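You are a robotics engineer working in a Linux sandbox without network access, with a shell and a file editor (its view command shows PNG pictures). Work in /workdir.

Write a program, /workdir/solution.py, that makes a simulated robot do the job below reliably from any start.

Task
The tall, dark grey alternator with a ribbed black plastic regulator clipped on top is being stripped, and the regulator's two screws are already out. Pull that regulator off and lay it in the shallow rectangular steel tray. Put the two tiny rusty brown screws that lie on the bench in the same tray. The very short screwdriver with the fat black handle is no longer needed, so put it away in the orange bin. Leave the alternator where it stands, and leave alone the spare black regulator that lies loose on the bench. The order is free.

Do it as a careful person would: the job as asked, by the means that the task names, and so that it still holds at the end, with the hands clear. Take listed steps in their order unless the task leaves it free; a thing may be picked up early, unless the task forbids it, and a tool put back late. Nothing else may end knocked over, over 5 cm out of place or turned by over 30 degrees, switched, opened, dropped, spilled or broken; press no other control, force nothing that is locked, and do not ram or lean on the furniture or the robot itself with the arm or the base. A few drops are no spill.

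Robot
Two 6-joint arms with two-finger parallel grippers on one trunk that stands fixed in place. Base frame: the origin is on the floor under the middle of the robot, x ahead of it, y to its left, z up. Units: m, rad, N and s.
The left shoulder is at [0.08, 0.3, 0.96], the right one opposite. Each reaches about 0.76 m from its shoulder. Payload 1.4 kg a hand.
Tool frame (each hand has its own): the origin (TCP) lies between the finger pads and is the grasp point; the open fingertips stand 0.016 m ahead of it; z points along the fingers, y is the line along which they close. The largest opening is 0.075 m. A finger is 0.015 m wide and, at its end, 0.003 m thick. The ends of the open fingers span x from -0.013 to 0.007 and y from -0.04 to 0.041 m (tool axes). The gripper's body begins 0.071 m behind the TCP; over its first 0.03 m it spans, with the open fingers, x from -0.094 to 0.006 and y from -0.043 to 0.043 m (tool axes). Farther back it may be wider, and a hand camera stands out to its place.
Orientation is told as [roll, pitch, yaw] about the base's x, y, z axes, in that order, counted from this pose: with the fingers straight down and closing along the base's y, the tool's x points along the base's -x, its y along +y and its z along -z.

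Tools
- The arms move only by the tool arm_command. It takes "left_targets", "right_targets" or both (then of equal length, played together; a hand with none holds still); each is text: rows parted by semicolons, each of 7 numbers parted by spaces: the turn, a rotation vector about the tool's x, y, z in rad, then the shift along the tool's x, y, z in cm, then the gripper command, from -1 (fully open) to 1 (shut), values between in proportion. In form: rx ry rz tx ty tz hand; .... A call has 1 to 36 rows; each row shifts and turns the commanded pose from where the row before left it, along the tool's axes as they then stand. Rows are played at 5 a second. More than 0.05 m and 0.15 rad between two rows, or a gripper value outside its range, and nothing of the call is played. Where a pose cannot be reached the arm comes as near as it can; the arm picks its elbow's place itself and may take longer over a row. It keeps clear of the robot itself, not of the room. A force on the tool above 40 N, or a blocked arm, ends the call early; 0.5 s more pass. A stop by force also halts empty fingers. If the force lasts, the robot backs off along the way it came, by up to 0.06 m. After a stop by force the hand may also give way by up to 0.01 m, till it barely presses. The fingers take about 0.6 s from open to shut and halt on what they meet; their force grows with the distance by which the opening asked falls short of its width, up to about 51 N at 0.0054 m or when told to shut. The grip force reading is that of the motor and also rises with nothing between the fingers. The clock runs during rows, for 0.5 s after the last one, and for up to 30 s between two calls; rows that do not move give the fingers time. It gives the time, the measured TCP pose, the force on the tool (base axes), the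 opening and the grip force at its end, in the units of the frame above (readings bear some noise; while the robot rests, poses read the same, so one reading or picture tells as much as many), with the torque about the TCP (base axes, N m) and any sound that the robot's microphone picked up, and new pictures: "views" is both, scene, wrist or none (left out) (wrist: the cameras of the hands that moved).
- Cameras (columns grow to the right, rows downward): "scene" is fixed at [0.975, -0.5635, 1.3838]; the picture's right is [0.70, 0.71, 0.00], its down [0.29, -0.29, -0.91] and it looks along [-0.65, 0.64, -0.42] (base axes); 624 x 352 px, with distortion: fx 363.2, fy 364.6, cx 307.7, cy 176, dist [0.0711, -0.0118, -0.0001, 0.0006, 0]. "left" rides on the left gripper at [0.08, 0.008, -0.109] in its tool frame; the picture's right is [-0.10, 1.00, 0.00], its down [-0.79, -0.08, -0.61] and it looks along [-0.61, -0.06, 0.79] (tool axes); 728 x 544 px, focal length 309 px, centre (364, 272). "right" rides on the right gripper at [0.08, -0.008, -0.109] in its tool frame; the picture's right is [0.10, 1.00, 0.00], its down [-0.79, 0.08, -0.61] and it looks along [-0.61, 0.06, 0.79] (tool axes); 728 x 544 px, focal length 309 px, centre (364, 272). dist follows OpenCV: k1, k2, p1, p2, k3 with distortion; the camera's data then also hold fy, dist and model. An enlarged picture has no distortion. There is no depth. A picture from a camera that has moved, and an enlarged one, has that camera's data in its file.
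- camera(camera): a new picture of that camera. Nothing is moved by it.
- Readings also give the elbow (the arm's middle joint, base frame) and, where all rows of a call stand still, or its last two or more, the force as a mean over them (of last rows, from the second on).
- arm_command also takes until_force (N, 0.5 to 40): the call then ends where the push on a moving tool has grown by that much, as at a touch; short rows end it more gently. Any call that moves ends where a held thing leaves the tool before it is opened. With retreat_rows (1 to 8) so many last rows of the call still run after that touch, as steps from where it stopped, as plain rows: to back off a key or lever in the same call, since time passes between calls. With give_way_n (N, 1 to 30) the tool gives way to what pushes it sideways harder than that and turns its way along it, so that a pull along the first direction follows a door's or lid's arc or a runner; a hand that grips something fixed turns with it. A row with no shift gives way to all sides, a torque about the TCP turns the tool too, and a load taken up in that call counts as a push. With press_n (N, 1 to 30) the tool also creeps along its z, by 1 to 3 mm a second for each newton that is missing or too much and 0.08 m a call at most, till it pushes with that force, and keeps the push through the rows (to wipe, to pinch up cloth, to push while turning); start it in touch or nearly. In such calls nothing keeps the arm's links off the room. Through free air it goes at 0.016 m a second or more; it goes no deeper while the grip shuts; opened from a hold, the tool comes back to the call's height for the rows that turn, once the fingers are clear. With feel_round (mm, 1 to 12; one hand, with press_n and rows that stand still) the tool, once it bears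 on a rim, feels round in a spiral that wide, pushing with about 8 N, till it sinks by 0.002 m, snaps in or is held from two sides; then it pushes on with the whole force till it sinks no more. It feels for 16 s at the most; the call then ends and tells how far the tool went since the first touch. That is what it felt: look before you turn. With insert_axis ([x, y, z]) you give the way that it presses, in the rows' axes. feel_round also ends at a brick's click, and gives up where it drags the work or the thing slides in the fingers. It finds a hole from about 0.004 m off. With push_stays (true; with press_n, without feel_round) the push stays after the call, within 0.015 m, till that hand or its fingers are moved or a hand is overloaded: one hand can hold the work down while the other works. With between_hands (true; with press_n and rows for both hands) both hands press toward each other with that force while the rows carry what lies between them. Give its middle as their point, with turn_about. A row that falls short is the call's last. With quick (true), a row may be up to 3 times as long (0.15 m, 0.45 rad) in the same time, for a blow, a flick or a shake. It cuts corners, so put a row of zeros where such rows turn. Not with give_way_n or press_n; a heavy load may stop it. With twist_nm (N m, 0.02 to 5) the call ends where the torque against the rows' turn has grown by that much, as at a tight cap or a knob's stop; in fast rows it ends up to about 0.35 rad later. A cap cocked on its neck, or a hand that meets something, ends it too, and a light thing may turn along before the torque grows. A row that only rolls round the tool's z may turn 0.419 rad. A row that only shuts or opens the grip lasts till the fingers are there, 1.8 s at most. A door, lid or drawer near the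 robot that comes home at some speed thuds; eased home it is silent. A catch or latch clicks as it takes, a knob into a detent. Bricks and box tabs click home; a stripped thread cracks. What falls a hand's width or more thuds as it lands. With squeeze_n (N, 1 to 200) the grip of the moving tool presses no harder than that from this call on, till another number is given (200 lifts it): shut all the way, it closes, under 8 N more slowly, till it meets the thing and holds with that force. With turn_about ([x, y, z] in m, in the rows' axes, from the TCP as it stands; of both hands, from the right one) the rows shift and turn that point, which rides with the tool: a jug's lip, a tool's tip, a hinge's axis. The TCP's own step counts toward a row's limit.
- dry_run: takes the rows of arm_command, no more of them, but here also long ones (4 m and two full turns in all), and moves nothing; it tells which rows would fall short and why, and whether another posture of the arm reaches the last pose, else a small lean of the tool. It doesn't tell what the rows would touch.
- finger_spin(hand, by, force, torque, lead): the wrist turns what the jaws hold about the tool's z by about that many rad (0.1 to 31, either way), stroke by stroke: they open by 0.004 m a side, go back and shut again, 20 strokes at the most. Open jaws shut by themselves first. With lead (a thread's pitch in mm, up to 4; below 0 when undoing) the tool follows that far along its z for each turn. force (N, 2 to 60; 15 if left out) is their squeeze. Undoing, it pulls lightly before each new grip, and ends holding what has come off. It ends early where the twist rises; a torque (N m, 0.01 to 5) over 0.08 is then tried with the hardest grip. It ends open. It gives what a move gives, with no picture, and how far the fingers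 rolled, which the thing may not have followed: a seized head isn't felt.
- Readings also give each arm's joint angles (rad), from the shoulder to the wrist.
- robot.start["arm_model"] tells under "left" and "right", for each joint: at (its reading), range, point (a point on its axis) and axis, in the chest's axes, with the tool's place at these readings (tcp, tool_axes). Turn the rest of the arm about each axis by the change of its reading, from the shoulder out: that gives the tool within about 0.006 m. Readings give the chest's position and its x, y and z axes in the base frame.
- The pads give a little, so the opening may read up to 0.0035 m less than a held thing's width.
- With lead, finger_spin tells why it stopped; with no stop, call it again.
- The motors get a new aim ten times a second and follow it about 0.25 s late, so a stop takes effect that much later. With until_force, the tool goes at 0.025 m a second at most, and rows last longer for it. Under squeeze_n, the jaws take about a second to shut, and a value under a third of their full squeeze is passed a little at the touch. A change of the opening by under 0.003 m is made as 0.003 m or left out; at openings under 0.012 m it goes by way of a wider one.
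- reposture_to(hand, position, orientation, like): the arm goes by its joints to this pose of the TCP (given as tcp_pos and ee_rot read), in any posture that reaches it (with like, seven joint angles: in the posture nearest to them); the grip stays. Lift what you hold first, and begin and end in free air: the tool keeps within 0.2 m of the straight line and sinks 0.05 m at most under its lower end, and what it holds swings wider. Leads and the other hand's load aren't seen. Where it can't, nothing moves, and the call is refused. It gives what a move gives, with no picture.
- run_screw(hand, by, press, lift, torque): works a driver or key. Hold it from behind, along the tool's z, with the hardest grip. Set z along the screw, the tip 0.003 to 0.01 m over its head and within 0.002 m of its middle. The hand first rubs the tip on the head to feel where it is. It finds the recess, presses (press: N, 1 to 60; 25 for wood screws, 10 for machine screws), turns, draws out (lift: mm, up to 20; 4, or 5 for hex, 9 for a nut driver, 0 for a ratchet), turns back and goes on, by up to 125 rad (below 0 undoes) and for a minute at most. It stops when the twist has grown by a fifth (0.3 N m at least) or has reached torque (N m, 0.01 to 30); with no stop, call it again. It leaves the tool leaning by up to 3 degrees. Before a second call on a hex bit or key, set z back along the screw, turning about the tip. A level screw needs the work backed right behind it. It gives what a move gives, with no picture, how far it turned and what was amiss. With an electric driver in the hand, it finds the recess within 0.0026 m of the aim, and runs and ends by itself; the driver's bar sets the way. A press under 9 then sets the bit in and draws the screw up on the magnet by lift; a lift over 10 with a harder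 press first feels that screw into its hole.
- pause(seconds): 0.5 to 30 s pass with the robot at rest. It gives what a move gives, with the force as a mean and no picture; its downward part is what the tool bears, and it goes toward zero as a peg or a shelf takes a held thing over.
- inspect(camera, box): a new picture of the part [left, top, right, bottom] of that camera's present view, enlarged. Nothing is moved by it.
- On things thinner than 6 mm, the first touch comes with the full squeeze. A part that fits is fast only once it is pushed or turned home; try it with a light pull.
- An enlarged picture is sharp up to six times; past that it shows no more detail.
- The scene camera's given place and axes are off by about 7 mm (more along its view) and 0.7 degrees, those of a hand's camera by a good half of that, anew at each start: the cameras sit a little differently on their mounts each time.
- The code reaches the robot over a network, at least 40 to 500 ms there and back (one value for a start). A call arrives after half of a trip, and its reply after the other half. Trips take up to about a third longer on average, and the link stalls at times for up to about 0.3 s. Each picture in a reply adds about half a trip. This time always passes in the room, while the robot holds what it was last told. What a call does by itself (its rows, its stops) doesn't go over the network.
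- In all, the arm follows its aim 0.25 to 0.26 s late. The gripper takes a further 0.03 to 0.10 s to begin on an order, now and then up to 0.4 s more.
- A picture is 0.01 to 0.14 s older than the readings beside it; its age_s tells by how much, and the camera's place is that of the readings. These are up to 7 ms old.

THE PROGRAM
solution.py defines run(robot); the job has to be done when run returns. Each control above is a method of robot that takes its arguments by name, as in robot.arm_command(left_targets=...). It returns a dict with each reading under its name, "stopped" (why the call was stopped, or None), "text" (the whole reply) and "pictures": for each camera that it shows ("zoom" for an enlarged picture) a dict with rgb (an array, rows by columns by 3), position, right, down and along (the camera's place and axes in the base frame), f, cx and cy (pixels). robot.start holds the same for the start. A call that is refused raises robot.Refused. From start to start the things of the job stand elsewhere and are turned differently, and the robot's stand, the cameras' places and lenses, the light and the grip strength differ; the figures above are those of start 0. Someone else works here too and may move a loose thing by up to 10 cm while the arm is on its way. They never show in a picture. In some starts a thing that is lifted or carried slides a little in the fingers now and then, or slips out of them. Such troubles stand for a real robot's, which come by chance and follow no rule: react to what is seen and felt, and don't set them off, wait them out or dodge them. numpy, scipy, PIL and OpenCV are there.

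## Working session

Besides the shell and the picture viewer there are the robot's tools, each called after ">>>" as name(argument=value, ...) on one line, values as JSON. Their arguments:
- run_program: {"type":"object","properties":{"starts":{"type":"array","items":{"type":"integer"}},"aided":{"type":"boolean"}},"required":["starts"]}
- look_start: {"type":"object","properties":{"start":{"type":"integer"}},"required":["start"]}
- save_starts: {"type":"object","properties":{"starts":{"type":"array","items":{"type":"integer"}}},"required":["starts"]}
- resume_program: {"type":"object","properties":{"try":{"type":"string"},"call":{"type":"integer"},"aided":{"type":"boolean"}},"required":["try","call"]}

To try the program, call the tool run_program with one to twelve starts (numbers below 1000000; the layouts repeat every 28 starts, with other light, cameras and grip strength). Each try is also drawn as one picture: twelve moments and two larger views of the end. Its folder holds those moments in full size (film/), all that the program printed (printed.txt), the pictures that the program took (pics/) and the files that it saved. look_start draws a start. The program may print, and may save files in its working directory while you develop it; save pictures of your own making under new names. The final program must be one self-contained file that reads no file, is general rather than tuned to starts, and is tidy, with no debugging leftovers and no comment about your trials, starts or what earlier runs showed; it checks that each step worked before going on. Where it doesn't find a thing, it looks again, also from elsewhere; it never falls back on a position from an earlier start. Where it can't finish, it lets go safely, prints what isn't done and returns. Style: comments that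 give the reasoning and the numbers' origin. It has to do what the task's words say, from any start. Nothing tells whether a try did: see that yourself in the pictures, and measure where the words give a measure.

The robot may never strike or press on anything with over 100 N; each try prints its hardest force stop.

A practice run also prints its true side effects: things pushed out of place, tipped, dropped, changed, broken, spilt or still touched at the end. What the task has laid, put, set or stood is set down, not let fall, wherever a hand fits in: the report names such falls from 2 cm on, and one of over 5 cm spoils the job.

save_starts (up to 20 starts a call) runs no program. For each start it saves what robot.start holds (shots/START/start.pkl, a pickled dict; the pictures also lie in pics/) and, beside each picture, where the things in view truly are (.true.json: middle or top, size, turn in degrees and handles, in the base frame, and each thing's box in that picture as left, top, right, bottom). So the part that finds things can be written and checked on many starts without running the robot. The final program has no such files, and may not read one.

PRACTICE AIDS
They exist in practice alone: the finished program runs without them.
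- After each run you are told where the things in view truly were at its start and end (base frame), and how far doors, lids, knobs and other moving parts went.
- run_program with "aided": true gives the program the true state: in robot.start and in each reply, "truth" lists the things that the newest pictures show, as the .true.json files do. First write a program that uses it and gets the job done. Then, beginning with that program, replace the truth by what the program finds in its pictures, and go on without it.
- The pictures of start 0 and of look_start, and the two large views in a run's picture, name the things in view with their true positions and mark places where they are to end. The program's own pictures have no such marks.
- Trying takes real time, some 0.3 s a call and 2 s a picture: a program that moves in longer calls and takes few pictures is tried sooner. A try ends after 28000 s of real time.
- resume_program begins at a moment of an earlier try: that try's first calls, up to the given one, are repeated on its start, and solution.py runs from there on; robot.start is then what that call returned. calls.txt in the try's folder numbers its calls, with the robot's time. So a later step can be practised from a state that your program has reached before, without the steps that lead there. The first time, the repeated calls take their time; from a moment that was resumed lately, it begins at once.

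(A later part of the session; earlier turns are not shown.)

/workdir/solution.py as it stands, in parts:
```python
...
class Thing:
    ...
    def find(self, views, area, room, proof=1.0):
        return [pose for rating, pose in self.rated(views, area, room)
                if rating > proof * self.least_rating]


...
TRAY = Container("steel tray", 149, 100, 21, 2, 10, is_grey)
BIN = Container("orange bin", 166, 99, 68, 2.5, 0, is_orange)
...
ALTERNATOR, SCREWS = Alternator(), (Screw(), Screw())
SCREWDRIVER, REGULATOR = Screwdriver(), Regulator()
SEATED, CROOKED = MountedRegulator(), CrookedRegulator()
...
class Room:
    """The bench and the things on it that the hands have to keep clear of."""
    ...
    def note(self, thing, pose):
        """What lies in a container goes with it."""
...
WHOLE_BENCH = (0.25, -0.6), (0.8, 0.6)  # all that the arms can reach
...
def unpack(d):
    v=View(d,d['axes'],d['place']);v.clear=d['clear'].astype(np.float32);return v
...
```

```bash
cd /workdir && cat src/h_room.py src/f_charts.py src/e_survey.py
```

```text
# ---------------------------------------------------------------- keeping clear

CLEAR = 0.012  # what the hand keeps from things: friction takes it up to 7 mm off its path
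DROOP = 0.010  # and so much more than that below it
LEVERS = np.array([1, 1, 1, 0.06, 0.1, 0.1])  # a turn counts by how far it swings the hand's body


def gap_to(across, above):
    """Distance to an upright prism, from that to its footprint and the height over its top."""
    inside = np.minimum(np.maximum(across, above), 0)
    return np.hypot(np.maximum(across, 0), np.maximum(above, 0)) + inside


def worth(room):
    """The first 5 mm of room count threefold, as friction alone may use them up."""
    return room - 2 * max(0, 0.005 - room) if room > MM else -np.inf


def sweep_of(move):
    """The length of a move between two stances."""
    return np.linalg.norm(move * LEVERS, axis=-1)


def outside_box(points, pose, size):
    """How far points lie outside a rectangle on the bench; below 0 inside it."""
    return gap_to(*np.moveaxis(np.abs(in_frame(points, pose)[..., :2]) - np.divide(size, 2), -1, 0))


class Room:
    """The bench and the things on it that the hands have to keep clear of."""

    def __init__(self, bench_spots, views):
        self.bench = float(np.median(bench_spots[:, 2]))
        self.front = float(np.percentile(bench_spots[:, 0], 2))  # its edge, but for stray spots
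        self.first_views = self.views = views  # of the first and of the latest look round
        self.first_poses, self.poses = {}, {}  # where each thing was first and last seen
        self.snags = []  # the stances that did not work
        self.posts = {}  # the upright cylinders that each takes up: x, y, radius, bottom, top

    def boxes(self):
        return [box for box in (TRAY, BIN) if box in self.poses]

    def inland(self, point):
        """How far a point is from the bench's edge; below 0 beyond it."""
        return point[0] - self.front

    def holds(self, box, part):
        """A thing that leans on the rim is not in; a tenth of its model may seem to, by error."""
        body = placed(part.body, self.poses[part])
        return np.percentile(outside_box(body, self.poses[box], box.size), 90) < 0

    def note(self, thing, pose):
        """What lies in a container goes with it."""
        if isinstance(thing, Container) and thing in self.poses:
            for part in [p for p in self.posts if isinstance(p, Part) and self.holds(thing, p)]:
                self.note(part, moved_along(self.poses[part], self.poses[thing], pose))
        if thing is SEATED:
            self.note(ALTERNATOR, pose)
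        self.clear_away(thing)
        for form in forms_of(thing):
            self.poses.pop(form, None)
        self.poses[thing], self.posts[thing] = pose, []
        for x, y, radius, bottom, top in thing.posts:
            x, y, z = placed([(x, y, 0)], pose)[0]
            rise = max(0, z - self.bench - thing.height)
            self.posts[thing].append((x, y, radius, bottom, top + rise))

    def clear_away(self, part):
        for form in forms_of(part):
            self.posts.pop(form, None)

    def other_posts(self, but):
        return [(thing, post) for thing, posts in self.posts.items() if thing not in but
                for post in posts]

    def taken(self, xy, but):
        """Does another thing stand on the bench here?"""
        return any(distance(xy, (x, y)) < radius + 2 * MM and bottom == 0
                   for _, (x, y, radius, bottom, _) in self.other_posts(but))

    def hidden(self, eye, point, depth):
        """Does the line of sight go so deep through the alternator, well below its top?"""
        x, y, z = (np.linspace(point[:3], eye, 50) - self.bench * UP).T
        return any((gap_to(np.hypot(x - px, y - py) - radius,
                           np.maximum(z - min(top, 0.11), bottom - z)) < -depth).any()
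                   for px, py, radius, bottom, top in self.posts.get(ALTERNATOR, ()))

    def walled_off(self, eye, points):
        """Which of these points a container's wall hides from this eye."""
        hidden = np.zeros(points.shape[:-1], bool)
        for box in self.boxes():
            ends = in_frame(points, self.poses[box])
            sight = in_frame(eye, self.poses[box]) - ends
            for i, side in itertools.product((0, 1), (-1, 1)):
                share = (side * box.size[i] / 2 - ends[..., i]) / (sight[..., i] + 1e-9)
                at = ends + share[..., None] * sight
                hidden |= (0 < share) & (share < 1) & (at[..., 2] < MM) & (
                    np.abs(at[..., 1 - i]) < box.size[1 - i] / 2 + MM)
        return hidden

    def obscured(self, eye, point):
        """0 if this eye has a free view of a point and what is round it; about 1 if it has none."""
        patch = point[:3] + grid((-0.012, 0.012), (-0.012, 0.012), (0,))
        return self.hidden(eye, point, -0.006) + 0.6 * self.walled_off(eye, patch).mean()

    def newly_black(self, views, chart):
        """Places that were empty in the first pictures and are black in these, plainest first."""
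        heights = np.arange(0.014, 0.08, 0.012)
        change = np.array([cv2.GaussianBlur(
            chart.lightest(self.first_views, self, height) - chart.lightest(views, self, height),
            (0, 0), 0.008 / chart.step) for height in heights])
        return [np.r_[chart.xy[i, j], self.bench + heights[change[:, i, j].argmax()]]
                for i, j in chart.peaks(change.max(0), 8, 0.02)]

    def gap(self, points, but=(), brush=0):
        """The least gap from the things to these points, which may brush the parts by so much."""
        height = points[:, 2] - self.bench
        gaps = [gap_to(np.hypot(points[:, 0] - x, points[:, 1] - y) - radius,
                       np.maximum(height - top, bottom - height)) + brush * isinstance(thing, Part)
                for thing, (x, y, radius, bottom, top) in self.other_posts(but)
                if np.hypot(points[0, 0] - x, points[0, 1] - y) < 0.22 + radius]
        wall = 1.5 * MM  # half its thickness
        gaps += [gap_to(np.abs(outside_box(points, self.poses[box], box.size) + wall) - wall,
                        height - box.height) for box in self.boxes()]
        return min((gap.min() for gap in gaps), default=1)

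    def clearance(self, stance, shape, *leeway):
        """The least gap from the things to a hand in this stance; shape: points from its tips."""
        points = stance[:3] + shape @ tool_axes(stance).T
        # Only the fingers go to the bench. The camera may dip below it, short of the drawer's pull.
        x, _, z = points[shape[:, 2] < -0.08].T
        return min(self.gap(points, *leeway), gap_to(self.front - 0.022 - x, z - self.bench).min())

    def choose(self, hands, options, shape, way_in, *leeway):
        """Of (cost, stance) options, one in the hands' reach with room all along the way in, or
        None, and its merit. A cost counts like so much less room."""
        best, top = None, -np.inf
        for snag in self.snags:  # what did not work is not tried the same way again
            options = [(cost + 0.008 * (sweep_of(stance - snag) < 0.015), stance)
                       for cost, stance in options]
        for cost, stance in sorted(options, key=lambda option: option[0]):
            if CLEAR - cost <= top:
                break
            merit, ends = CLEAR - cost, np.atleast_2d(way_in(stance))
            for point in (stance, *np.linspace(stance, ends, 5)[1:].reshape(-1, 6)):
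                if merit > top:
                    merit = min(merit, worth(self.clearance(point, shape, *leeway)) - cost)
            if merit > top and all(hand.reaches(end) for hand in hands for end in (*ends, stance)):
                best, top = stance, merit
        log('  stance', hands[0].side, None if best is None else (np.r_[best[:3] * 1e3, best[3:] / DEG], 'room %.1f' % (self.clearance(best, shape, *leeway) * 1e3)))
        return best, top

    def bare_bench(self, chart):
        """Where the chart shows bare bench: pale, grey and without lines, such as a lead's or the
        front edge's. Dirt has no direction and does not count."""
        colours, seen = chart.colours(self.views, self.bench)
        colour = (colours * seen[..., None]).sum(0) / np.maximum(seen.sum(0), 1)[..., None]
        colour = cv2.GaussianBlur(colour.astype(np.float32), (0, 0), 2 * MM / chart.step)
        lines = cv2.GaussianBlur(chart.edges(self.views, self.bench), (0, 0), 3 * MM / chart.step)
        pale = colour.min(2) > np.maximum(0.7 * colour.max(2), 0.4 * np.percentile(colour, 85))
        return pale & (np.linalg.norm(lines, axis=2) < 0.27)


class Route:
    """A clear way for a hand from where it is to a goal."""

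    def __init__(self, room, hand, goal, shape):
        self.room, self.hand, self.shape = room, hand, shape
        self.ends, self.passage = np.array([hand.stance, goal]), 0.01
        self.gaps = [room.clearance(raised(end, -DROOP), shape) for end in self.ends]

    def usable(self, stance):
        """From a tight end the way has to lead out into the open, after a passage."""
        away = np.linalg.norm((self.ends - stance)[:, :3], axis=1)
        needed = min(CLEAR, *(self.gaps + 0.4 * np.maximum(0, away - self.passage)))
        return (stance[2] > self.ends[:, 2].min() - MM
                and self.room.clearance(raised(stance, -DROOP), self.shape) > needed - 3 * MM
                and self.hand.motor_pose(stance) is not None)

    def inland(self, stance):
        return self.room.inland(stance[:3] + tool_axes(stance) @ self.hand.load.middle)

    def risk(self, stance):
        """A thing that slips bounces about as far as it falls. So a load is carried low, and that
        far from the bench's edge, up to the middle of the containers."""
        if self.hand.load is None:
            return 0
        height = stance[2] - self.room.bench
        return height + 2 * max(0, min(0.03 + height, 0.11) - self.inland(stance))

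    def search(self):
        """A* on a lattice of 1 cm along the direct way; a load keeps over the bench if it can."""
        start, goal = self.ends
        origin, last = (0, 0, 0, 0), (1 + int(sweep_of(goal - start) / 0.01), 0, 0, 0)
        across = unit(np.cross(UP, goal[:3] - start[:3] + 1e-6))
        steps = np.array([(goal - start) / last[0], posed(0.01 * across), posed(0.01 * UP),
                          posed((0, 0, 0), 15 * DEG)])
        queue, parents = [(0, 0, origin, None)], {}
        while last not in parents:
            if not queue and self.passage < 0.08:
                self.passage *= 2
                return self.search()
            if not queue or len(parents) > 30000:
                raise Trouble(f"the {self.hand.side} hand finds no clear way")
            _, cost, node, parent = heapq.heappop(queue)
            if node in parents:
                continue
            parents[node], stance = parent, start + node @ steps
            if node != origin and not self.usable(stance):
                continue
            cost += 1
            if self.hand.load is not None:
                rise = stance[2] - self.ends[:, 2].max()
                cost += max(0, rise, 0.03 - 3 * self.inland(stance)) / 0.01
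            for new in node + np.r_[np.eye(4, dtype=int), -np.eye(4, dtype=int)]:
                if -3 <= new[0] <= last[0] + 3 and abs(new[3]) <= 4:
                    estimate = 3 * np.abs(new - last).sum()  # tripled, for speed
                    heapq.heappush(queue, (cost + estimate, cost, tuple(new), node))
        nodes = [last]
        while nodes[0] != origin:
            nodes.insert(0, parents[nodes[0]])
        log('  route', len(parents))
        return start + nodes @ steps

    def relax(self, way):
        """Lets the way give to the risk like a rubber band, bent no tighter than some 2 cm."""
        moves = np.r_[np.eye(6)[:4], -np.eye(6)[:4]] * 4 * MM / LEVERS
        for _, i in itertools.product(range(25), range(1, len(way) - 1)):
            def strain(stance):
                return self.risk(stance) + 60 * (sweep_of(way[[i - 1, i + 1]] - stance) ** 2).sum()

            better = [stance for stance in way[i] + moves if strain(stance) < strain(way[i])]
            way[i] = next(filter(self.usable, sorted(better, key=strain)), way[i])

    def may_cut(self, way):
        line = np.linspace(way[0], way[-1], 2 + int(sweep_of(way[-1] - way[0]) / 0.006))
        more = np.mean(list(map(self.risk, line))) - np.mean(list(map(self.risk, way)))
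        return len(way) == 2 or more < 0.015 and all(map(self.usable, line[1:-1]))

    def corners(self):
        """The stances between which the hand goes straight."""
        way, corners = self.search(), []
        if self.hand.load is not None:
            self.relax(way)
        while len(way) > 1:
            way = way[next(i for i in range(len(way) - 1, 0, -1) if self.may_cut(way[:i + 1])):]
            corners.append(way[0])
        return corners


# ---------------------------------------------------------------- charts

class Chart:
    """A level rectangle of the room as a picture: rows go along x, columns along y."""

    def __init__(self, low, high, step):
        self.step = step
        self.xy = np.stack(np.meshgrid(np.arange(low[0], high[0], step),
                                       np.arange(low[1], high[1], step), indexing="ij"), -1)

    def level(self, z):
        return np.dstack([self.xy, np.full(self.xy.shape[:2], z)])

    def colours(self, views, z):
        """What each view shows of this level, and where it shows it: what lies at this very height
        comes out at the same place in all of them. Beyond 46 cm a pixel is too coarse (1.5 mm)."""
        points, colours, seen = self.level(z), [], []
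        for view in views:
            offsets = points - view.place
            near = (offsets @ view.axes[:, 2] > 0.03) & (np.linalg.norm(offsets, axis=-1) < 0.46)
            blur = max(0.3, 0.4 * self.step * view.focal / 0.25)  # against aliasing
            colours.append(sample(cv2.GaussianBlur(view.rgb, (0, 0), blur), view.pixels(points)))
            seen.append((view.sees(points) > 0.5) & near)
        return np.array(colours, np.float32), np.array(seen)

    def lightest(self, views, room, height):
        """A place is empty if some view sees through it to something light. Of many views the
        second lightest is taken, as one may have something light in its way."""
        colours, seen = self.colours(views, room.bench + height)
        seen &= [~room.walled_off(view.place, self.level(room.bench + height)) for view in views]
        light = np.sort(lightness(colours) * seen, axis=0)[::-1]
        light = np.where(seen.sum(0) > 3, light[1 % len(views)], light[0])
        return np.where(seen.any(0), light, lightness(np.full(3, 100)))  # unseen: neither

    def edges(self, views, z):
        """The views' mean edge field at this level; edges at other heights wash out."""
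        colours, seen = self.colours(views, z)
        seen = np.array([cv2.erode(s.astype(np.float32), np.ones((5, 5))) for s in seen])[..., None]
        fields = np.array([edge_field(colour.mean(2), 0.7) for colour in colours])
        return cv2.GaussianBlur((fields * seen).sum(0) / (seen.sum(0) + 0.5), (0, 0), 0.7)

    def correlate(self, image, points, weights):
        """The weighted sum of the image over a pattern of points, laid at every place."""
        cells = np.round(points[:, :2] / self.step).astype(int)
        reach = np.abs(cells).max()
        kernel = np.zeros((2 * reach + 1,) * 2, np.float32)
        np.add.at(kernel, tuple(cells.T + reach), weights)
        return cv2.filter2D(np.ascontiguousarray(image, np.float32), -1, kernel,
                            borderType=cv2.BORDER_CONSTANT)

    def peaks(self, rating, count, apart):
        """Row and column of the highest places that are the best within this distance."""
        window = np.ones((2 * round(apart / self.step) + 1,) * 2)
        cells = np.argwhere((rating == cv2.dilate(rating, window)) & (rating > 0))
        return cells[np.argsort(-rating[tuple(cells.T)])[:count]]

    def best_poses(self, rate, poses, count):
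        """The best few of these poses, shifted to any place; rate(pose) rates all its shifts."""
        rating, best = np.zeros(self.xy.shape[:2]), np.zeros(self.xy.shape[:2], int)
        for index, pose in enumerate(poses):
            new = rate(pose)
            best[new > rating] = index
            rating = np.maximum(rating, new)
        return [np.r_[self.xy[i, j], poses[best[i, j]][2:]]
                for i, j in self.peaks(rating, count, 0.01)]


# ---------------------------------------------------------------- survey

# Poses of the right hand as its motors read them (x, y, height over the shoulder, heading, lean)
# from which its camera covers the bench within reach; the left one's are mirrored. They differ in
# every joint, which the calibration needs, and stay above the alternator's top.
SURVEY = [(0.35, -0.30, 0.11, 0, 22), (0.44, -0.22, 0.11, -10, 32), (0.35, -0.17, 0.10, 15, 18),
          (0.46, -0.10, 0.11, 20, 36), (0.35, -0.08, 0.10, 50, 22), (0.41, -0.02, 0.11, 20, 36),
          (0.30, 0.00, 0.10, 30, 24)]


def survey(hand):
    """Pictures from all survey poses; the hand ends where it began them."""
    mirror = 1 if hand.side == "right" else -1
    shots = []
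    for x, y, rise, heading, lean in SURVEY + SURVEY[:1]:
        tips = np.array([x, y * mirror, hand.chain.points[1, 2] + rise])
        axes = tool_axes(posed(tips, heading * mirror * DEG, lean * DEG))
        last = len(shots) == len(SURVEY)
        reply = hand.send(tips - axes @ TIP, axes, 0.12, rest=1, views="none" if last else "wrist")
        if not last:
            shots.append((reply["pictures"][hand.side], hand.reading))
    return shots
```

```bash
cd /workdir && cat src/a_geometry.py src/b_views.py src/c_hand.py
```

```text
"""Lays the alternator's regulator and two screws in the tray, and the screwdriver in the bin.

Both hand cameras first look over the bench. The arms' readings are degrees off, so these pictures
also serve to calibrate them. Things are found by fitting their shapes to several pictures at once,
and are looked at again just before a hand goes in, as someone may have moved them. Each part is
worked in rounds of looking, gripping, carrying and laying down until it is seen in its place, so a
slip or a missed grip only costs a round.

Lengths are in metres and angles in radians, unless they are multiplied by MM or DEG. Costs are in
metres of room: a stance that costs 0.005 more than another is taken if it has 5 mm more room.
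"""
import functools
import heapq
import itertools

import cv2
import numpy as np
from scipy.optimize import least_squares
from scipy.sparse import coo_matrix
from scipy.sparse.csgraph import connected_components
from scipy.spatial.transform import Rotation

MM = 0.001
DEG = np.pi / 180
UP = np.array([0.0, 0.0, 1.0])
FINGERS_DOWN = np.diag([-1.0, 1.0, -1.0])  # the tool's axes at roll = pitch = yaw = 0


class Trouble(Exception):
    """A step did not work; the text says what was seen or felt."""


# ---------------------------------------------------------------- geometry

def turn(vector):
    return cv2.Rodrigues(np.asarray(vector, float))[0]


def turn_vector(matrix):
    return Rotation.from_matrix(matrix).as_rotvec()


def nearest_rotation(columns):
    return Rotation.from_matrix(np.array(columns, float).T).as_matrix()


def unit(vectors):
    return vectors / (np.linalg.norm(vectors, axis=-1, keepdims=True) + 1e-12)


def distance(a, b):
    return float(np.linalg.norm(np.subtract(a, b)))


def wrap(angle, period=2 * np.pi):
    return (angle + period / 2) % period - period / 2


def posed(point, yaw=0.0, pitch=0.0, roll=0.0):
    """A pose: a thing is pitched nose up, rolled about the level line ahead, and then yawed."""
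    return np.array([*point[:3], yaw, pitch, roll], float)


def tool_axes(stance):
    """A stance is the pose of the fingertips' middle. Its angles are called heading, lean and
    tilt: the fingers lean from straight down toward the heading, and close across it."""
    heading, lean, tilt = stance[3:]
    return turn([0, 0, heading]) @ turn([tilt, 0, 0]) @ turn([0, -lean, 0]) @ FINGERS_DOWN


def raised(stance, height):
    return stance + posed(height * UP)


def shifted(stance, ahead, left, up):
    return stance + posed(turn([0, 0, stance[3]]) @ (ahead, left, up))


def backed_off(stance, way):
    return stance - posed(way * tool_axes(stance)[:, 2])


def placed(points, poses):
    """Points (n, 3) of a thing at each pose of (..., 6): gives (..., n, 3)."""
    poses = np.asarray(poses, float)[..., None, :]
    xyz = list(np.asarray(points, float).reshape(-1, 3).T)
    for angle, i, j in ((poses[..., 4], 0, 2), (poses[..., 5], 1, 2), (poses[..., 3], 0, 1)):
        if angle.any():
            c, s = np.cos(angle), np.sin(angle)
            xyz[i], xyz[j] = c * xyz[i] - s * xyz[j], s * xyz[i] + c * xyz[j]
    return np.stack(np.broadcast_arrays(*xyz), -1) + poses[..., :3]


def turned(points, poses):
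    return placed(points, np.multiply(poses, (0, 0, 0, 1, 1, 1)))


def in_frame(points, pose):
    """The reverse of placed, for one level pose."""
    return (np.asarray(points) - pose[:3]) @ turn([0, 0, pose[3]])


def moved_along(pose, before, now):
    """The pose or stance that is to a thing's new pose what this one was to its old pose."""
    point = now[:3] + turn([0, 0, now[3]]) @ in_frame(pose[:3], before)
    return posed(point, pose[3] + now[3] - before[3], *pose[4:])


def grid(*axes):
    return np.array(list(itertools.product(*axes)), float)


def wedge(first, last):
    """Corners of a block between two level rectangles, each (x from, to, y from, to, z)."""
    return np.array([grid(end[:2], end[2:4], end[4:]) for end in (first, last)]).reshape(8, 3)


def filled(corners, spacing):
    """Points all over a wedge's faces."""
    block = corners.reshape(2, 2, 2, 3)
    lengths = [np.linalg.norm(np.diff(block, axis=i), axis=-1).max() for i in range(3)]
    shares = grid(*[np.linspace(0, 1, 2 + int(length / spacing)) for length in lengths])
    u, v, w = (np.c_[1 - s, s] for s in shares[(shares % 1 == 0).any(1)].T)
    return np.einsum("ni,nj,nk,ijkc->nc", u, v, w, block)


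def climb(score, start, steps, rounds=4):
    """Pattern search for the top of score, which rates many candidates at once."""
    best = np.array(start, float)
    moves = np.unique(grid(*[(-s, 0, s) for s in steps]), axis=0)
    moves = moves[np.count_nonzero(moves, axis=1) <= 2]
    for _ in range(rounds):
        for _ in range(6):
            rating = score(best + moves)
            move = moves[rating.argmax()]
            best = best + move
            if not move.any():
                break
        moves = moves / 2
    return best, float(rating.max())


class Kinematics:
    """An arm's joint chain as robot.start describes it."""

    def __init__(self, model, chest):
        self.joints = [i for i, (low, high) in enumerate(model["range"]) if high > low]
        self.home = np.array(model["at"])[self.joints]
        self.limits = np.array(model["range"])[self.joints]
        self.points = np.array(model["point"])[self.joints] + chest
        self.axes = unit(np.array(model["axis"])[self.joints])
        self.tcp = np.array(model["tcp"]) + chest
        self.tool = nearest_rotation(model["tool_axes"])
        self.shoulder = self.points[0]

    def forward(self, angles):
        """The TCP, the tool's axes, and a point and the axis of each joint."""
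        axes, shift, pivots, spins = np.eye(3), np.zeros(3), [], []
        for point, axis, change in zip(self.points, self.axes, angles - self.home):
            pivots.append(axes @ point + shift)
            spins.append(axes @ axis)
            axes = axes @ turn(axis * change)
            shift = pivots[-1] - axes @ point
        return axes @ self.tcp + shift, axes @ self.tool, np.array(pivots), np.array(spins)

    def inverse(self, position, axes, angles, zeros=0):
        """Joint angles for a pose by damped Newton steps, or None if it is out of reach. They keep
        2 degrees from the joints' limits, which lie off by the errors of the joints' zeros."""
        lever = 0.2  # about the hand's length: weighs radians against metres
        for _ in range(30):
            tcp, tool, pivots, spins = self.forward(angles)
            miss = np.r_[position - tcp, lever * turn_vector(axes @ tool.T)]
            if np.linalg.norm(miss) < 0.1 * MM:
                return angles
            jacobian = np.c_[np.cross(spins, tcp - pivots), lever * spins].T
            step = jacobian.T @ np.linalg.solve(jacobian @ jacobian.T + 2e-5 * np.eye(6), miss)
            step *= min(1, 0.4 / np.abs(step).max())  # short steps keep to the arm's posture
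            angles = np.clip(angles + step - zeros, *(self.limits + [0.03, -0.03]).T) + zeros
        return None


# ---------------------------------------------------------------- pictures

def edge_field(grey, blur):
    """Edge direction as a doubled-angle vector of length 0..1, so light-to-dark and dark-to-light
    count alike and clutter averages to zero. On the logarithm, black parts show their edges too."""
    smooth = cv2.GaussianBlur(np.log(grey + 25), (0, 0), blur)
    gx, gy = (cv2.Sobel(smooth, cv2.CV_32F, *d) * blur / 8 for d in ((1, 0), (0, 1)))
    size = np.hypot(gx, gy) + 1e-6
    weight = 1 / (size * (size + 0.06))  # half weight at a step of about 15 %
    return np.dstack([(gx * gx - gy * gy) * weight, 2 * gx * gy * weight])


def lightness(colours):
    """On the logarithm. The bin's shaded inside is not pale, but it is orange, which counts too."""
    red, green, blue = np.moveaxis(colours, -1, 0)
    return np.log(colours.mean(-1) + 1.5 * np.clip(red - blue, 0, 3 * np.abs(green - blue)) + 25)


def sample(image, pixels):
    flat = pixels.reshape(-1, 1, 2).astype(np.float32)
    parts = [cv2.remap(image, flat[i:i + 30000], None, cv2.INTER_LINEAR)  # remap's size limit
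             for i in range(0, len(flat), 30000)]
    return np.concatenate(parts).reshape(pixels.shape[:-1] + image.shape[2:])


class View:
    """A hand camera's picture and where it was taken from."""

    def __init__(self, picture, axes, place, balance=1.0):
        self.rgb = np.clip(picture["rgb"][..., :3] * balance + 0.5, 0, 255).astype(np.uint8)
        self.grey = self.rgb.mean(2, dtype=np.float32)
        self.axes, self.place, self.focal = axes, place, picture["f"]
        self.centre = np.array([picture["cx"], picture["cy"]]) - 0.5  # pixel i spans i..i+1
        self.clear = np.ones(self.grey.shape, np.float32)
        self.fields = {}

    def covered(self, points, margin):
        """1 where a convex block in front of the camera shows; margin: 1 widens, 0 narrows it."""
        outline = cv2.convexHull(np.clip(self.pixels(points), -9999, 9999).astype(np.int32))
        mask = cv2.fillConvexPoly(np.zeros_like(self.clear), outline, 1)
        return cv2.polylines(mask, [outline], True, margin, 9)

    def light(self):
        return lightness(self.rgb.astype(np.float32))

    def pixels(self, points):
        local = np.tensordot(points - self.place, self.axes, 1)
        return local[..., :2] / np.maximum(local[..., 2:], 0.01) * self.focal + self.centre

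    def rays(self, pixels):
        flat = (np.asarray(pixels, float) - self.centre) / self.focal
        return unit(np.concatenate([flat, np.ones_like(flat[..., :1])], -1) @ self.axes.T)

    def sees(self, points):
        return sample(self.clear, self.pixels(points))

    def field(self, blur):
        if blur not in self.fields:
            self.fields[blur] = edge_field(self.grey, blur) * self.clear[..., None]
        return self.fields[blur]

    def edge_match(self, points, tangents, blur):
        """For each model point: 1 on a strong edge that runs its way, -1 on one across it."""
        pixels = self.pixels(points)
        du, dv = np.moveaxis(unit(self.pixels(points + 0.1 * MM * tangents) - pixels), -1, 0)
        field = sample(self.field(blur), pixels)
        return field[..., 0] * (dv * dv - du * du) - field[..., 1] * 2 * du * dv


class Outline:
    """Edges of a model as evenly spaced points with their directions."""

    def __init__(self, lines, spacing):
        points, tangents = [], []
        for line in map(np.array, lines):
            for a, b in zip(line[:-1], line[1:]):
                count = max(1, round(distance(a, b) / spacing))
                points += [a + (b - a) * (i + 0.5) / count for i in range(count)]
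                tangents += [unit(b - a)] * count
        self.points, self.tangents = np.array(points), np.array(tangents)

    def match(self, views, poses, blur):
        """Mean edge match of the model at each pose, over the points that the views see."""
        points, tangents = placed(self.points, poses), turned(self.tangents, poses)
        total = sum(v.edge_match(points, tangents, blur).sum(-1) for v in views)
        seen = sum(v.sees(points).sum(-1) for v in views)
        return total / np.maximum(seen, 0.7 * len(self.points))


# ---------------------------------------------------------------- hands

# What the motors cannot read, measured with the hand cameras: at each joint the arm sags by so
# many rad per metre of the hand's lever, and trails the motor by a little play.
SAG = np.array([0, 0.029, 0.004, 0.047, 0.013, 0.021])
PLAY = np.array([0.14, 0.04, 0.02, 0, 0.09, 0.04]) * DEG
WIDEST = 0.075
TIP = np.array([0.002, 0, 0.016])  # the fingertips' middle in tool axes
CAMERA = np.array([0.08, 0, -0.109]) - TIP
# The edges of an open finger that its camera sees, in mm along the tool's axes.
FINGER_EDGES = [
    [(7, 38.2, 14.7), (7, 39.3, 14.7), (7, 41.4, 5), (7, 43.4, -8), (7, 47.5, -20),
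     (7, 54.1, -35), (7, 60.2, -50)],
    [(-3, 37.5, 16), (-8, 36.9, 8), (-12.9, 36.5, 0), (-20.4, 36.3, -12), (-28.4, 36.4, -25)]]


def gripper_blocks(opening):
    """In tool axes: the fingers, which thicken ever faster, and the body behind them, as the task
    and the pictures give them."""
    half = opening / 2 / MM
    sections = [(back, 7, half, half + thick, z)
                for back, thick, z in ((-3, 3, 16), (-33, 11, -20), (-63, 27, -56))]
    fingers = [wedge(*pair) * [1, side, 1]
               for pair in itertools.pairwise(sections) for side in (1, -1)]
    wide = max(43, half + 29)
    body = wedge((-80, 7, -wide, wide, -56), (-94, 7, -wide, wide, -71))
    case = wedge((-94, 7, -wide, wide, -71), (-94, 7, -wide, wide, -105))
    return [part * MM for part in (*fingers, body, case)]


def gripper_points(opening):
    """The whole hand from its fingertips, with the wrist and the camera on its stalk."""
    blocks = gripper_blocks(opening) + [
        wedge((-80, 15, -45, 45, -105), (-60, 30, -45, 45, -200)) * MM,
        wedge((7, 92, -22, 22, -98), (7, 102, -22, 22, -135)) * MM]
    return np.concatenate([filled(part, 0.007 if part[:, 2].max() > -0.05 else 0.015)
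                           for part in blocks]) - TIP


class Reading:
    """One arm's readings at one moment."""

    def __init__(self, reply, side, chain, before=None):
        self.position = np.array(reply[side + "_tcp_pos"], float)
        self.axes = Rotation.from_euler("xyz", reply[side + "_ee_rot"]).as_matrix() @ FINGERS_DOWN
        self.opening = reply[side + "_opening"]
        self.force = np.array(reply[side + "_ft_force"], float)  # log(
        # The pose reads steadier than the joints do, so the angles are refined from it.
        told = np.array(reply[side + "_joint angles"], float)[chain.joints]
        refined = chain.inverse(self.position, self.axes, told)
        self.angles = told if refined is None else refined
        self.slack = np.zeros(6) if before is None else np.clip(
            before.slack - (self.angles - before.angles), -PLAY, PLAY)


class Hand:
    """An arm with its gripper and camera. Poses are true ones, as far as it is calibrated."""

    def __init__(self, robot, side):
        self.robot, self.side = robot, side
        self.chain = Kinematics(robot.start["arm_model"][side], robot.start["chest position"])
        self.errors = np.zeros(12)  # joint zeros, the arm's foot, the camera's turn on its mount
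        self.mount_shift = np.zeros(3)
        self.balance = np.ones(3)  # takes the camera's colour cast out
        self.reading = Reading(robot.start, side, self.chain)
        self.aim = self.reading.position, self.reading.axes
        self.grip = 1 - 2 * min(self.reading.opening / WIDEST, 1)
        self.home = self.load = None

    def call(self, control, **arguments):
        try:
            return getattr(self.robot, control)(**arguments)
        except self.robot.Refused as refusal:
            raise Trouble(f"{control} was refused: {refusal}") from refusal

    def bend(self, angles):
        """How far each joint truly stands from its reading, but for the play."""
        tcp, _, pivots, spins = self.chain.forward(angles)
        weight_at = (tcp + 2 * pivots[4]) / 3
        return self.errors[:6] + SAG * (np.cross(weight_at - pivots, -UP) * spins).sum(1)

    def true_pose(self, reading):
        read = self.chain.forward(reading.angles)
        true = self.chain.forward(reading.angles + self.bend(reading.angles) + reading.slack)
        return (reading.position + true[0] - read[0] + self.errors[6:9],
                true[1] @ read[1].T @ reading.axes)

    @property
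    def stance(self):
        position, axes = self.true_pose(self.reading)
        heading, tilt, nod = Rotation.from_matrix(axes @ FINGERS_DOWN).as_euler("ZXY")
        return posed(position + axes @ TIP, heading, -nod, tilt)

    def camera_pose(self, picture, reading):
        """The mount's turn is taken about the fingertips, since the camera sees where they are."""
        position, axes = self.true_pose(reading)
        given_axes, given_place = self.given_mount(picture, reading)
        twist = turn(self.errors[9:])
        place = TIP + twist @ (given_place + self.mount_shift - TIP)
        return axes @ twist @ given_axes, position + axes @ place

    @staticmethod
    def given_mount(picture, reading):
        axes = nearest_rotation([picture["right"], picture["down"], picture["along"]])
        return reading.axes.T @ axes, reading.axes.T @ (picture["position"] - reading.position)

    def view(self, picture, reading):
        view = View(picture, *self.camera_pose(picture, reading), self.balance)
        position, axes = self.true_pose(reading)
        for corners in gripper_blocks(reading.opening):
            view.clear *= 1 - view.covered(position + corners @ axes.T, 1)
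        return view

    def find_fingers(self, shots):
        """Shift the camera on its mount till the open fingers' model lies on their edges, which
        are the only ones to stay put from picture to picture."""
        lines = [np.array(line) * MM * [1, side, 1] for line in FINGER_EDGES for side in (1, -1)]
        fingers = Outline(lines, 1.5 * MM)
        views = [View(picture, *self.given_mount(picture, reading)) for picture, reading in shots]
        span = np.arange(-12, 12.1, 1.5) * MM  # three times the stated error of the mount
        trials = grid(span, span, span, [0], [0], [0])
        best = trials[fingers.match(views[:3], trials, 2).argmax()]
        best, rating = climb(lambda p: fingers.match(views, p, 1), best, posed([0.8 * MM] * 3))
        self.mount_shift = -best[:3]
        return rating

    def motor_pose(self, stance):
        """The pose as the motors would read it with the hand truly in this stance, if in reach."""
        axes = tool_axes(stance)
        angles = self.chain.inverse(stance[:3] - axes @ TIP - self.errors[6:9], axes,
                                    self.reading.angles, self.errors[:6])
        return None if angles is None else self.chain.forward(angles - self.bend(angles))[:2]

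    def reaches(self, stance):
        """With room to spare, as the arm gives up a little before it is fully stretched."""
        outward = unit(backed_off(stance, 0.2)[:3] - self.chain.shoulder)
        return self.motor_pose(stance + posed(0.015 * outward)) is not None

    def send(self, position, axes, speed, rest=0, **options):
        """Play straight rows from the commanded pose to this one; returns the reply. A row lasts
        0.2 s and turns by two thirds of what is allowed; a call has 36 rows at most."""
        (start, now), rows = self.aim, []
        spin = turn_vector(now.T @ axes)
        count = int(np.ceil(max(distance(position, start) / (0.2 * speed),
                                np.linalg.norm(spin) / 0.1, 1)))
        count = min(count, 36 - rest)
        for _ in range(count):
            rows.append([*spin / count, *100 * now.T @ (position - start) / count, self.grip])
            now = now @ turn(spin / count)
        rows += [[0] * 6 + [self.grip]] * rest
        text = "; ".join(" ".join(f"{value:.5f}" for value in row) for row in rows)
        options = {self.side + "_targets": text, "views": "none", **options}
        reply = self.call("arm_command", **options)
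        self.reading = Reading(reply, self.side, self.chain, self.reading)
        log("STOPPED", reply["stopped"], reply["clock"]) if reply["stopped"] else None
        log("TEXT", [l for l in reply["text"].split("\n") if "reach" in l or "commanded" in l]) if "reach" in reply["text"] or "commanded" in reply["text"] else None
        # Rows go on from the commanded pose, so it is tracked as the reply tells it.
        if "on the row's line" in reply["text"]:
            along = unit(position - start)
            position = start + (self.reading.position - start) @ along * along
        elif reply["stopped"] or "out of reach" in reply["text"]:
            position, axes = self.reading.position, self.reading.axes
        self.aim = position, axes
        return reply

    def move(self, stance, speed=0.12, **options):
        target = self.motor_pose(stance)
        if target is None:
            raise Trouble(f"the {self.side} arm does not reach {np.round(stance[:3], 3)}")
        return self.send(*target, speed, **options)

    def creep(self, stance, tolerance=MM):
        """Friction leaves the arm up to 5 mm off: command it further by what is missing. The arm
        is as stiff as 1 N a mm, so with the command 9 mm ahead at most, it meets things gently.
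        Upward it takes more, as the stretched arm hangs up to 20 mm below its command."""
        still = 0
        for _ in range(7 + int(distance(stance[:3], self.stance[:3]) / 0.005)):
            before = self.stance[:3]
            miss = stance[:3] - before
            log('   creep', miss * 1e3, (self.aim[0] - self.reading.position) * 1e3, self.reading.force)
            if np.abs(miss).max() < tolerance or still == 2:
                break
            stride = miss * min(0.9, 0.007 / np.linalg.norm(miss))
            lead = self.aim[0] + stride - self.reading.position
            lead = np.clip(lead, -0.009, (0.009, 0.009, 0.02))
            self.send(self.reading.position + lead, self.aim[1], 0.025)
            still = still + 1 if distance(before, self.stance[:3]) < 0.3 * MM else 0
        return stance[:3] - self.stance[:3]

    def set_opening(self, opening, sink=0, **options):
        self.grip = 1 - 2 * opening / WIDEST
        self.send(self.aim[0] - sink * UP, self.aim[1], 0.03, rest=3, **options)

    def look(self):
        picture = self.call("camera", camera=self.side)["pictures"][self.side]
        return self.view(picture, self.reading)

    def zoom(self, view, point, radius):
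        """An enlarged picture of what lies round a point that the last view shows."""
        middle = view.pixels(np.asarray(point, float))
        size = np.array(view.grey.shape[::-1])
        half = np.clip(view.focal * radius / distance(point, view.place), 50, 250) * size / size[1]
        middle = np.clip(middle, half, size - half)
        box = [int(edge) for edge in np.r_[middle - half, middle + half]]
        picture = self.call("inspect", camera=self.side, box=box)["pictures"]["zoom"]
        return self.view(picture, self.reading)
```

```bash
cd /workdir && ls -la runs/065_start132 && cat runs/065_start132/printed.txt && cat runs/065_start132/log.txt && tail -5 runs/065_start132/calls.txt && free -m && cat > t60.py <<'E'
import time,resource,sys
from solution import *
d=pickle.load(open('runs/065_start%s/data.pkl'%sys.argv[1],'rb'))
vs=[unpack(x) for x in d['survey']]
import solution
solution.log=lambda *a:print(*a)
room=Room.__new__(Room)
room.bench=d['bench'];room.front=float(np.percentile(d['points'][:,0],2));room.first_views=room.views=vs;room.first_poses={};room.poses={};room.snags=[];room.posts={}
for thing in (TRAY, BIN, SEATED, SCREWDRIVER, *SCREWS):
    t=time.time()
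    found = thing.find(room.views, WHOLE_BENCH, room, proof=0.7)
    if found: room.note(thing, found[0])
    print(thing.name,time.time()-t,resource.getrusage(0).ru_maxrss/1e3)
E
python3 t60.py 132
```

```text
total 23204
drwxr-xr-x   4 agent agent     4096 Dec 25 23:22 .
drwxr-xr-x 128 agent agent     4096 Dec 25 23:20 ..
-rw-r--r--   1 agent agent      382 Jan  1  1970 calls.txt
-rw-r--r--   1 agent agent 22184867 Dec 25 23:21 data.pkl
drwxr-xr-x   2 agent agent     4096 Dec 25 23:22 film
-rw-r--r--   1 agent agent  1442547 Jan  1  1970 film.png
-rw-r--r--   1 agent agent      529 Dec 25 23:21 log.txt
drwxr-xr-x   2 agent agent     4096 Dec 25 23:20 pics
-rw-r--r--   1 agent agent        0 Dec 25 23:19 printed.txt
-rw-r--r--   1 agent agent   101362 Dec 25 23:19 solution.py
calibrated 807 0.28
bench 0.8776
  find steel tray 14 0.26 [ 557 -127  899] [1 0 0] | 0.19 [599 297 899] [1 0 0] | 0.17 [ 537 -128  899] [0 0 0]
  find orange bin 14 0.24 [ 540 -253  946] [0 0 0] | 0.16 [ 485 -253  946] [1 0 0] | 0.11 [ 582 -252  946] [1 0 0]
  find regulator on the alternator 14 0.24 [ 535   31 1017] [12  0  0] | 0.06 [ 769  271 1017] [-147    0    0] | 0.06 [ 768  289 1019] [173   0   0]
  find screwdriver 14 0.56 [573 235 894] [0 0 0] | 0.36 [470 428 894] [-21   0   0] | 0.28 [573 399 894] [140   0   0]
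14 28.5 s arm_command
15 30.6 s arm_command
16 32.7 s arm_command
17 34.6 s arm_command
18 38.2 s arm_command
               total        used        free      shared  buff/cache   available
Mem:            3984         358        2954          13         907        3626
Swap:              0           0           0
  find steel tray 14 0.26 [ 557 -127  899] [1 0 0] | 0.19 [599 297 899] [1 0 0] | 0.17 [ 537 -128  899] [0 0 0]
steel tray 1.2832744121551514 267.852
  find orange bin 14 0.24 [ 540 -253  946] [0 0 0] | 0.16 [ 485 -253  946] [1 0 0] | 0.11 [ 582 -252  946] [1 0 0]
orange bin 1.1682724952697754 350.108
  find regulator on the alternator 14 0.24 [ 535   31 1017] [12  0  0] | 0.06 [ 769  271 1017] [-147    0    0] | 0.06 [ 768  289 1019] [173   0   0]
regulator on the alternator 6.550312519073486 367.684
  find screwdriver 14 0.56 [573 235 894] [0 0 0] | 0.36 [470 428 894] [-21   0   0] | 0.28 [573 399 894] [140   0   0]
screwdriver 1.866410493850708 367.684
  find screw 14 0.88 [455 -86 886] [0 0 0] | 0.87 [458 -86 882] [0 0 0] | 0.84 [ 458 -122  882] [0 0 0]
screw 5.975141763687134 677.008
  find screw 14 0.84 [ 458 -122  882] [0 0 0] | 0.77 [ 455 -123  886] [0 0 0] | 0.50 [623 -79 886] [0 0 0]
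screw 5.684248447418213 677.008
```

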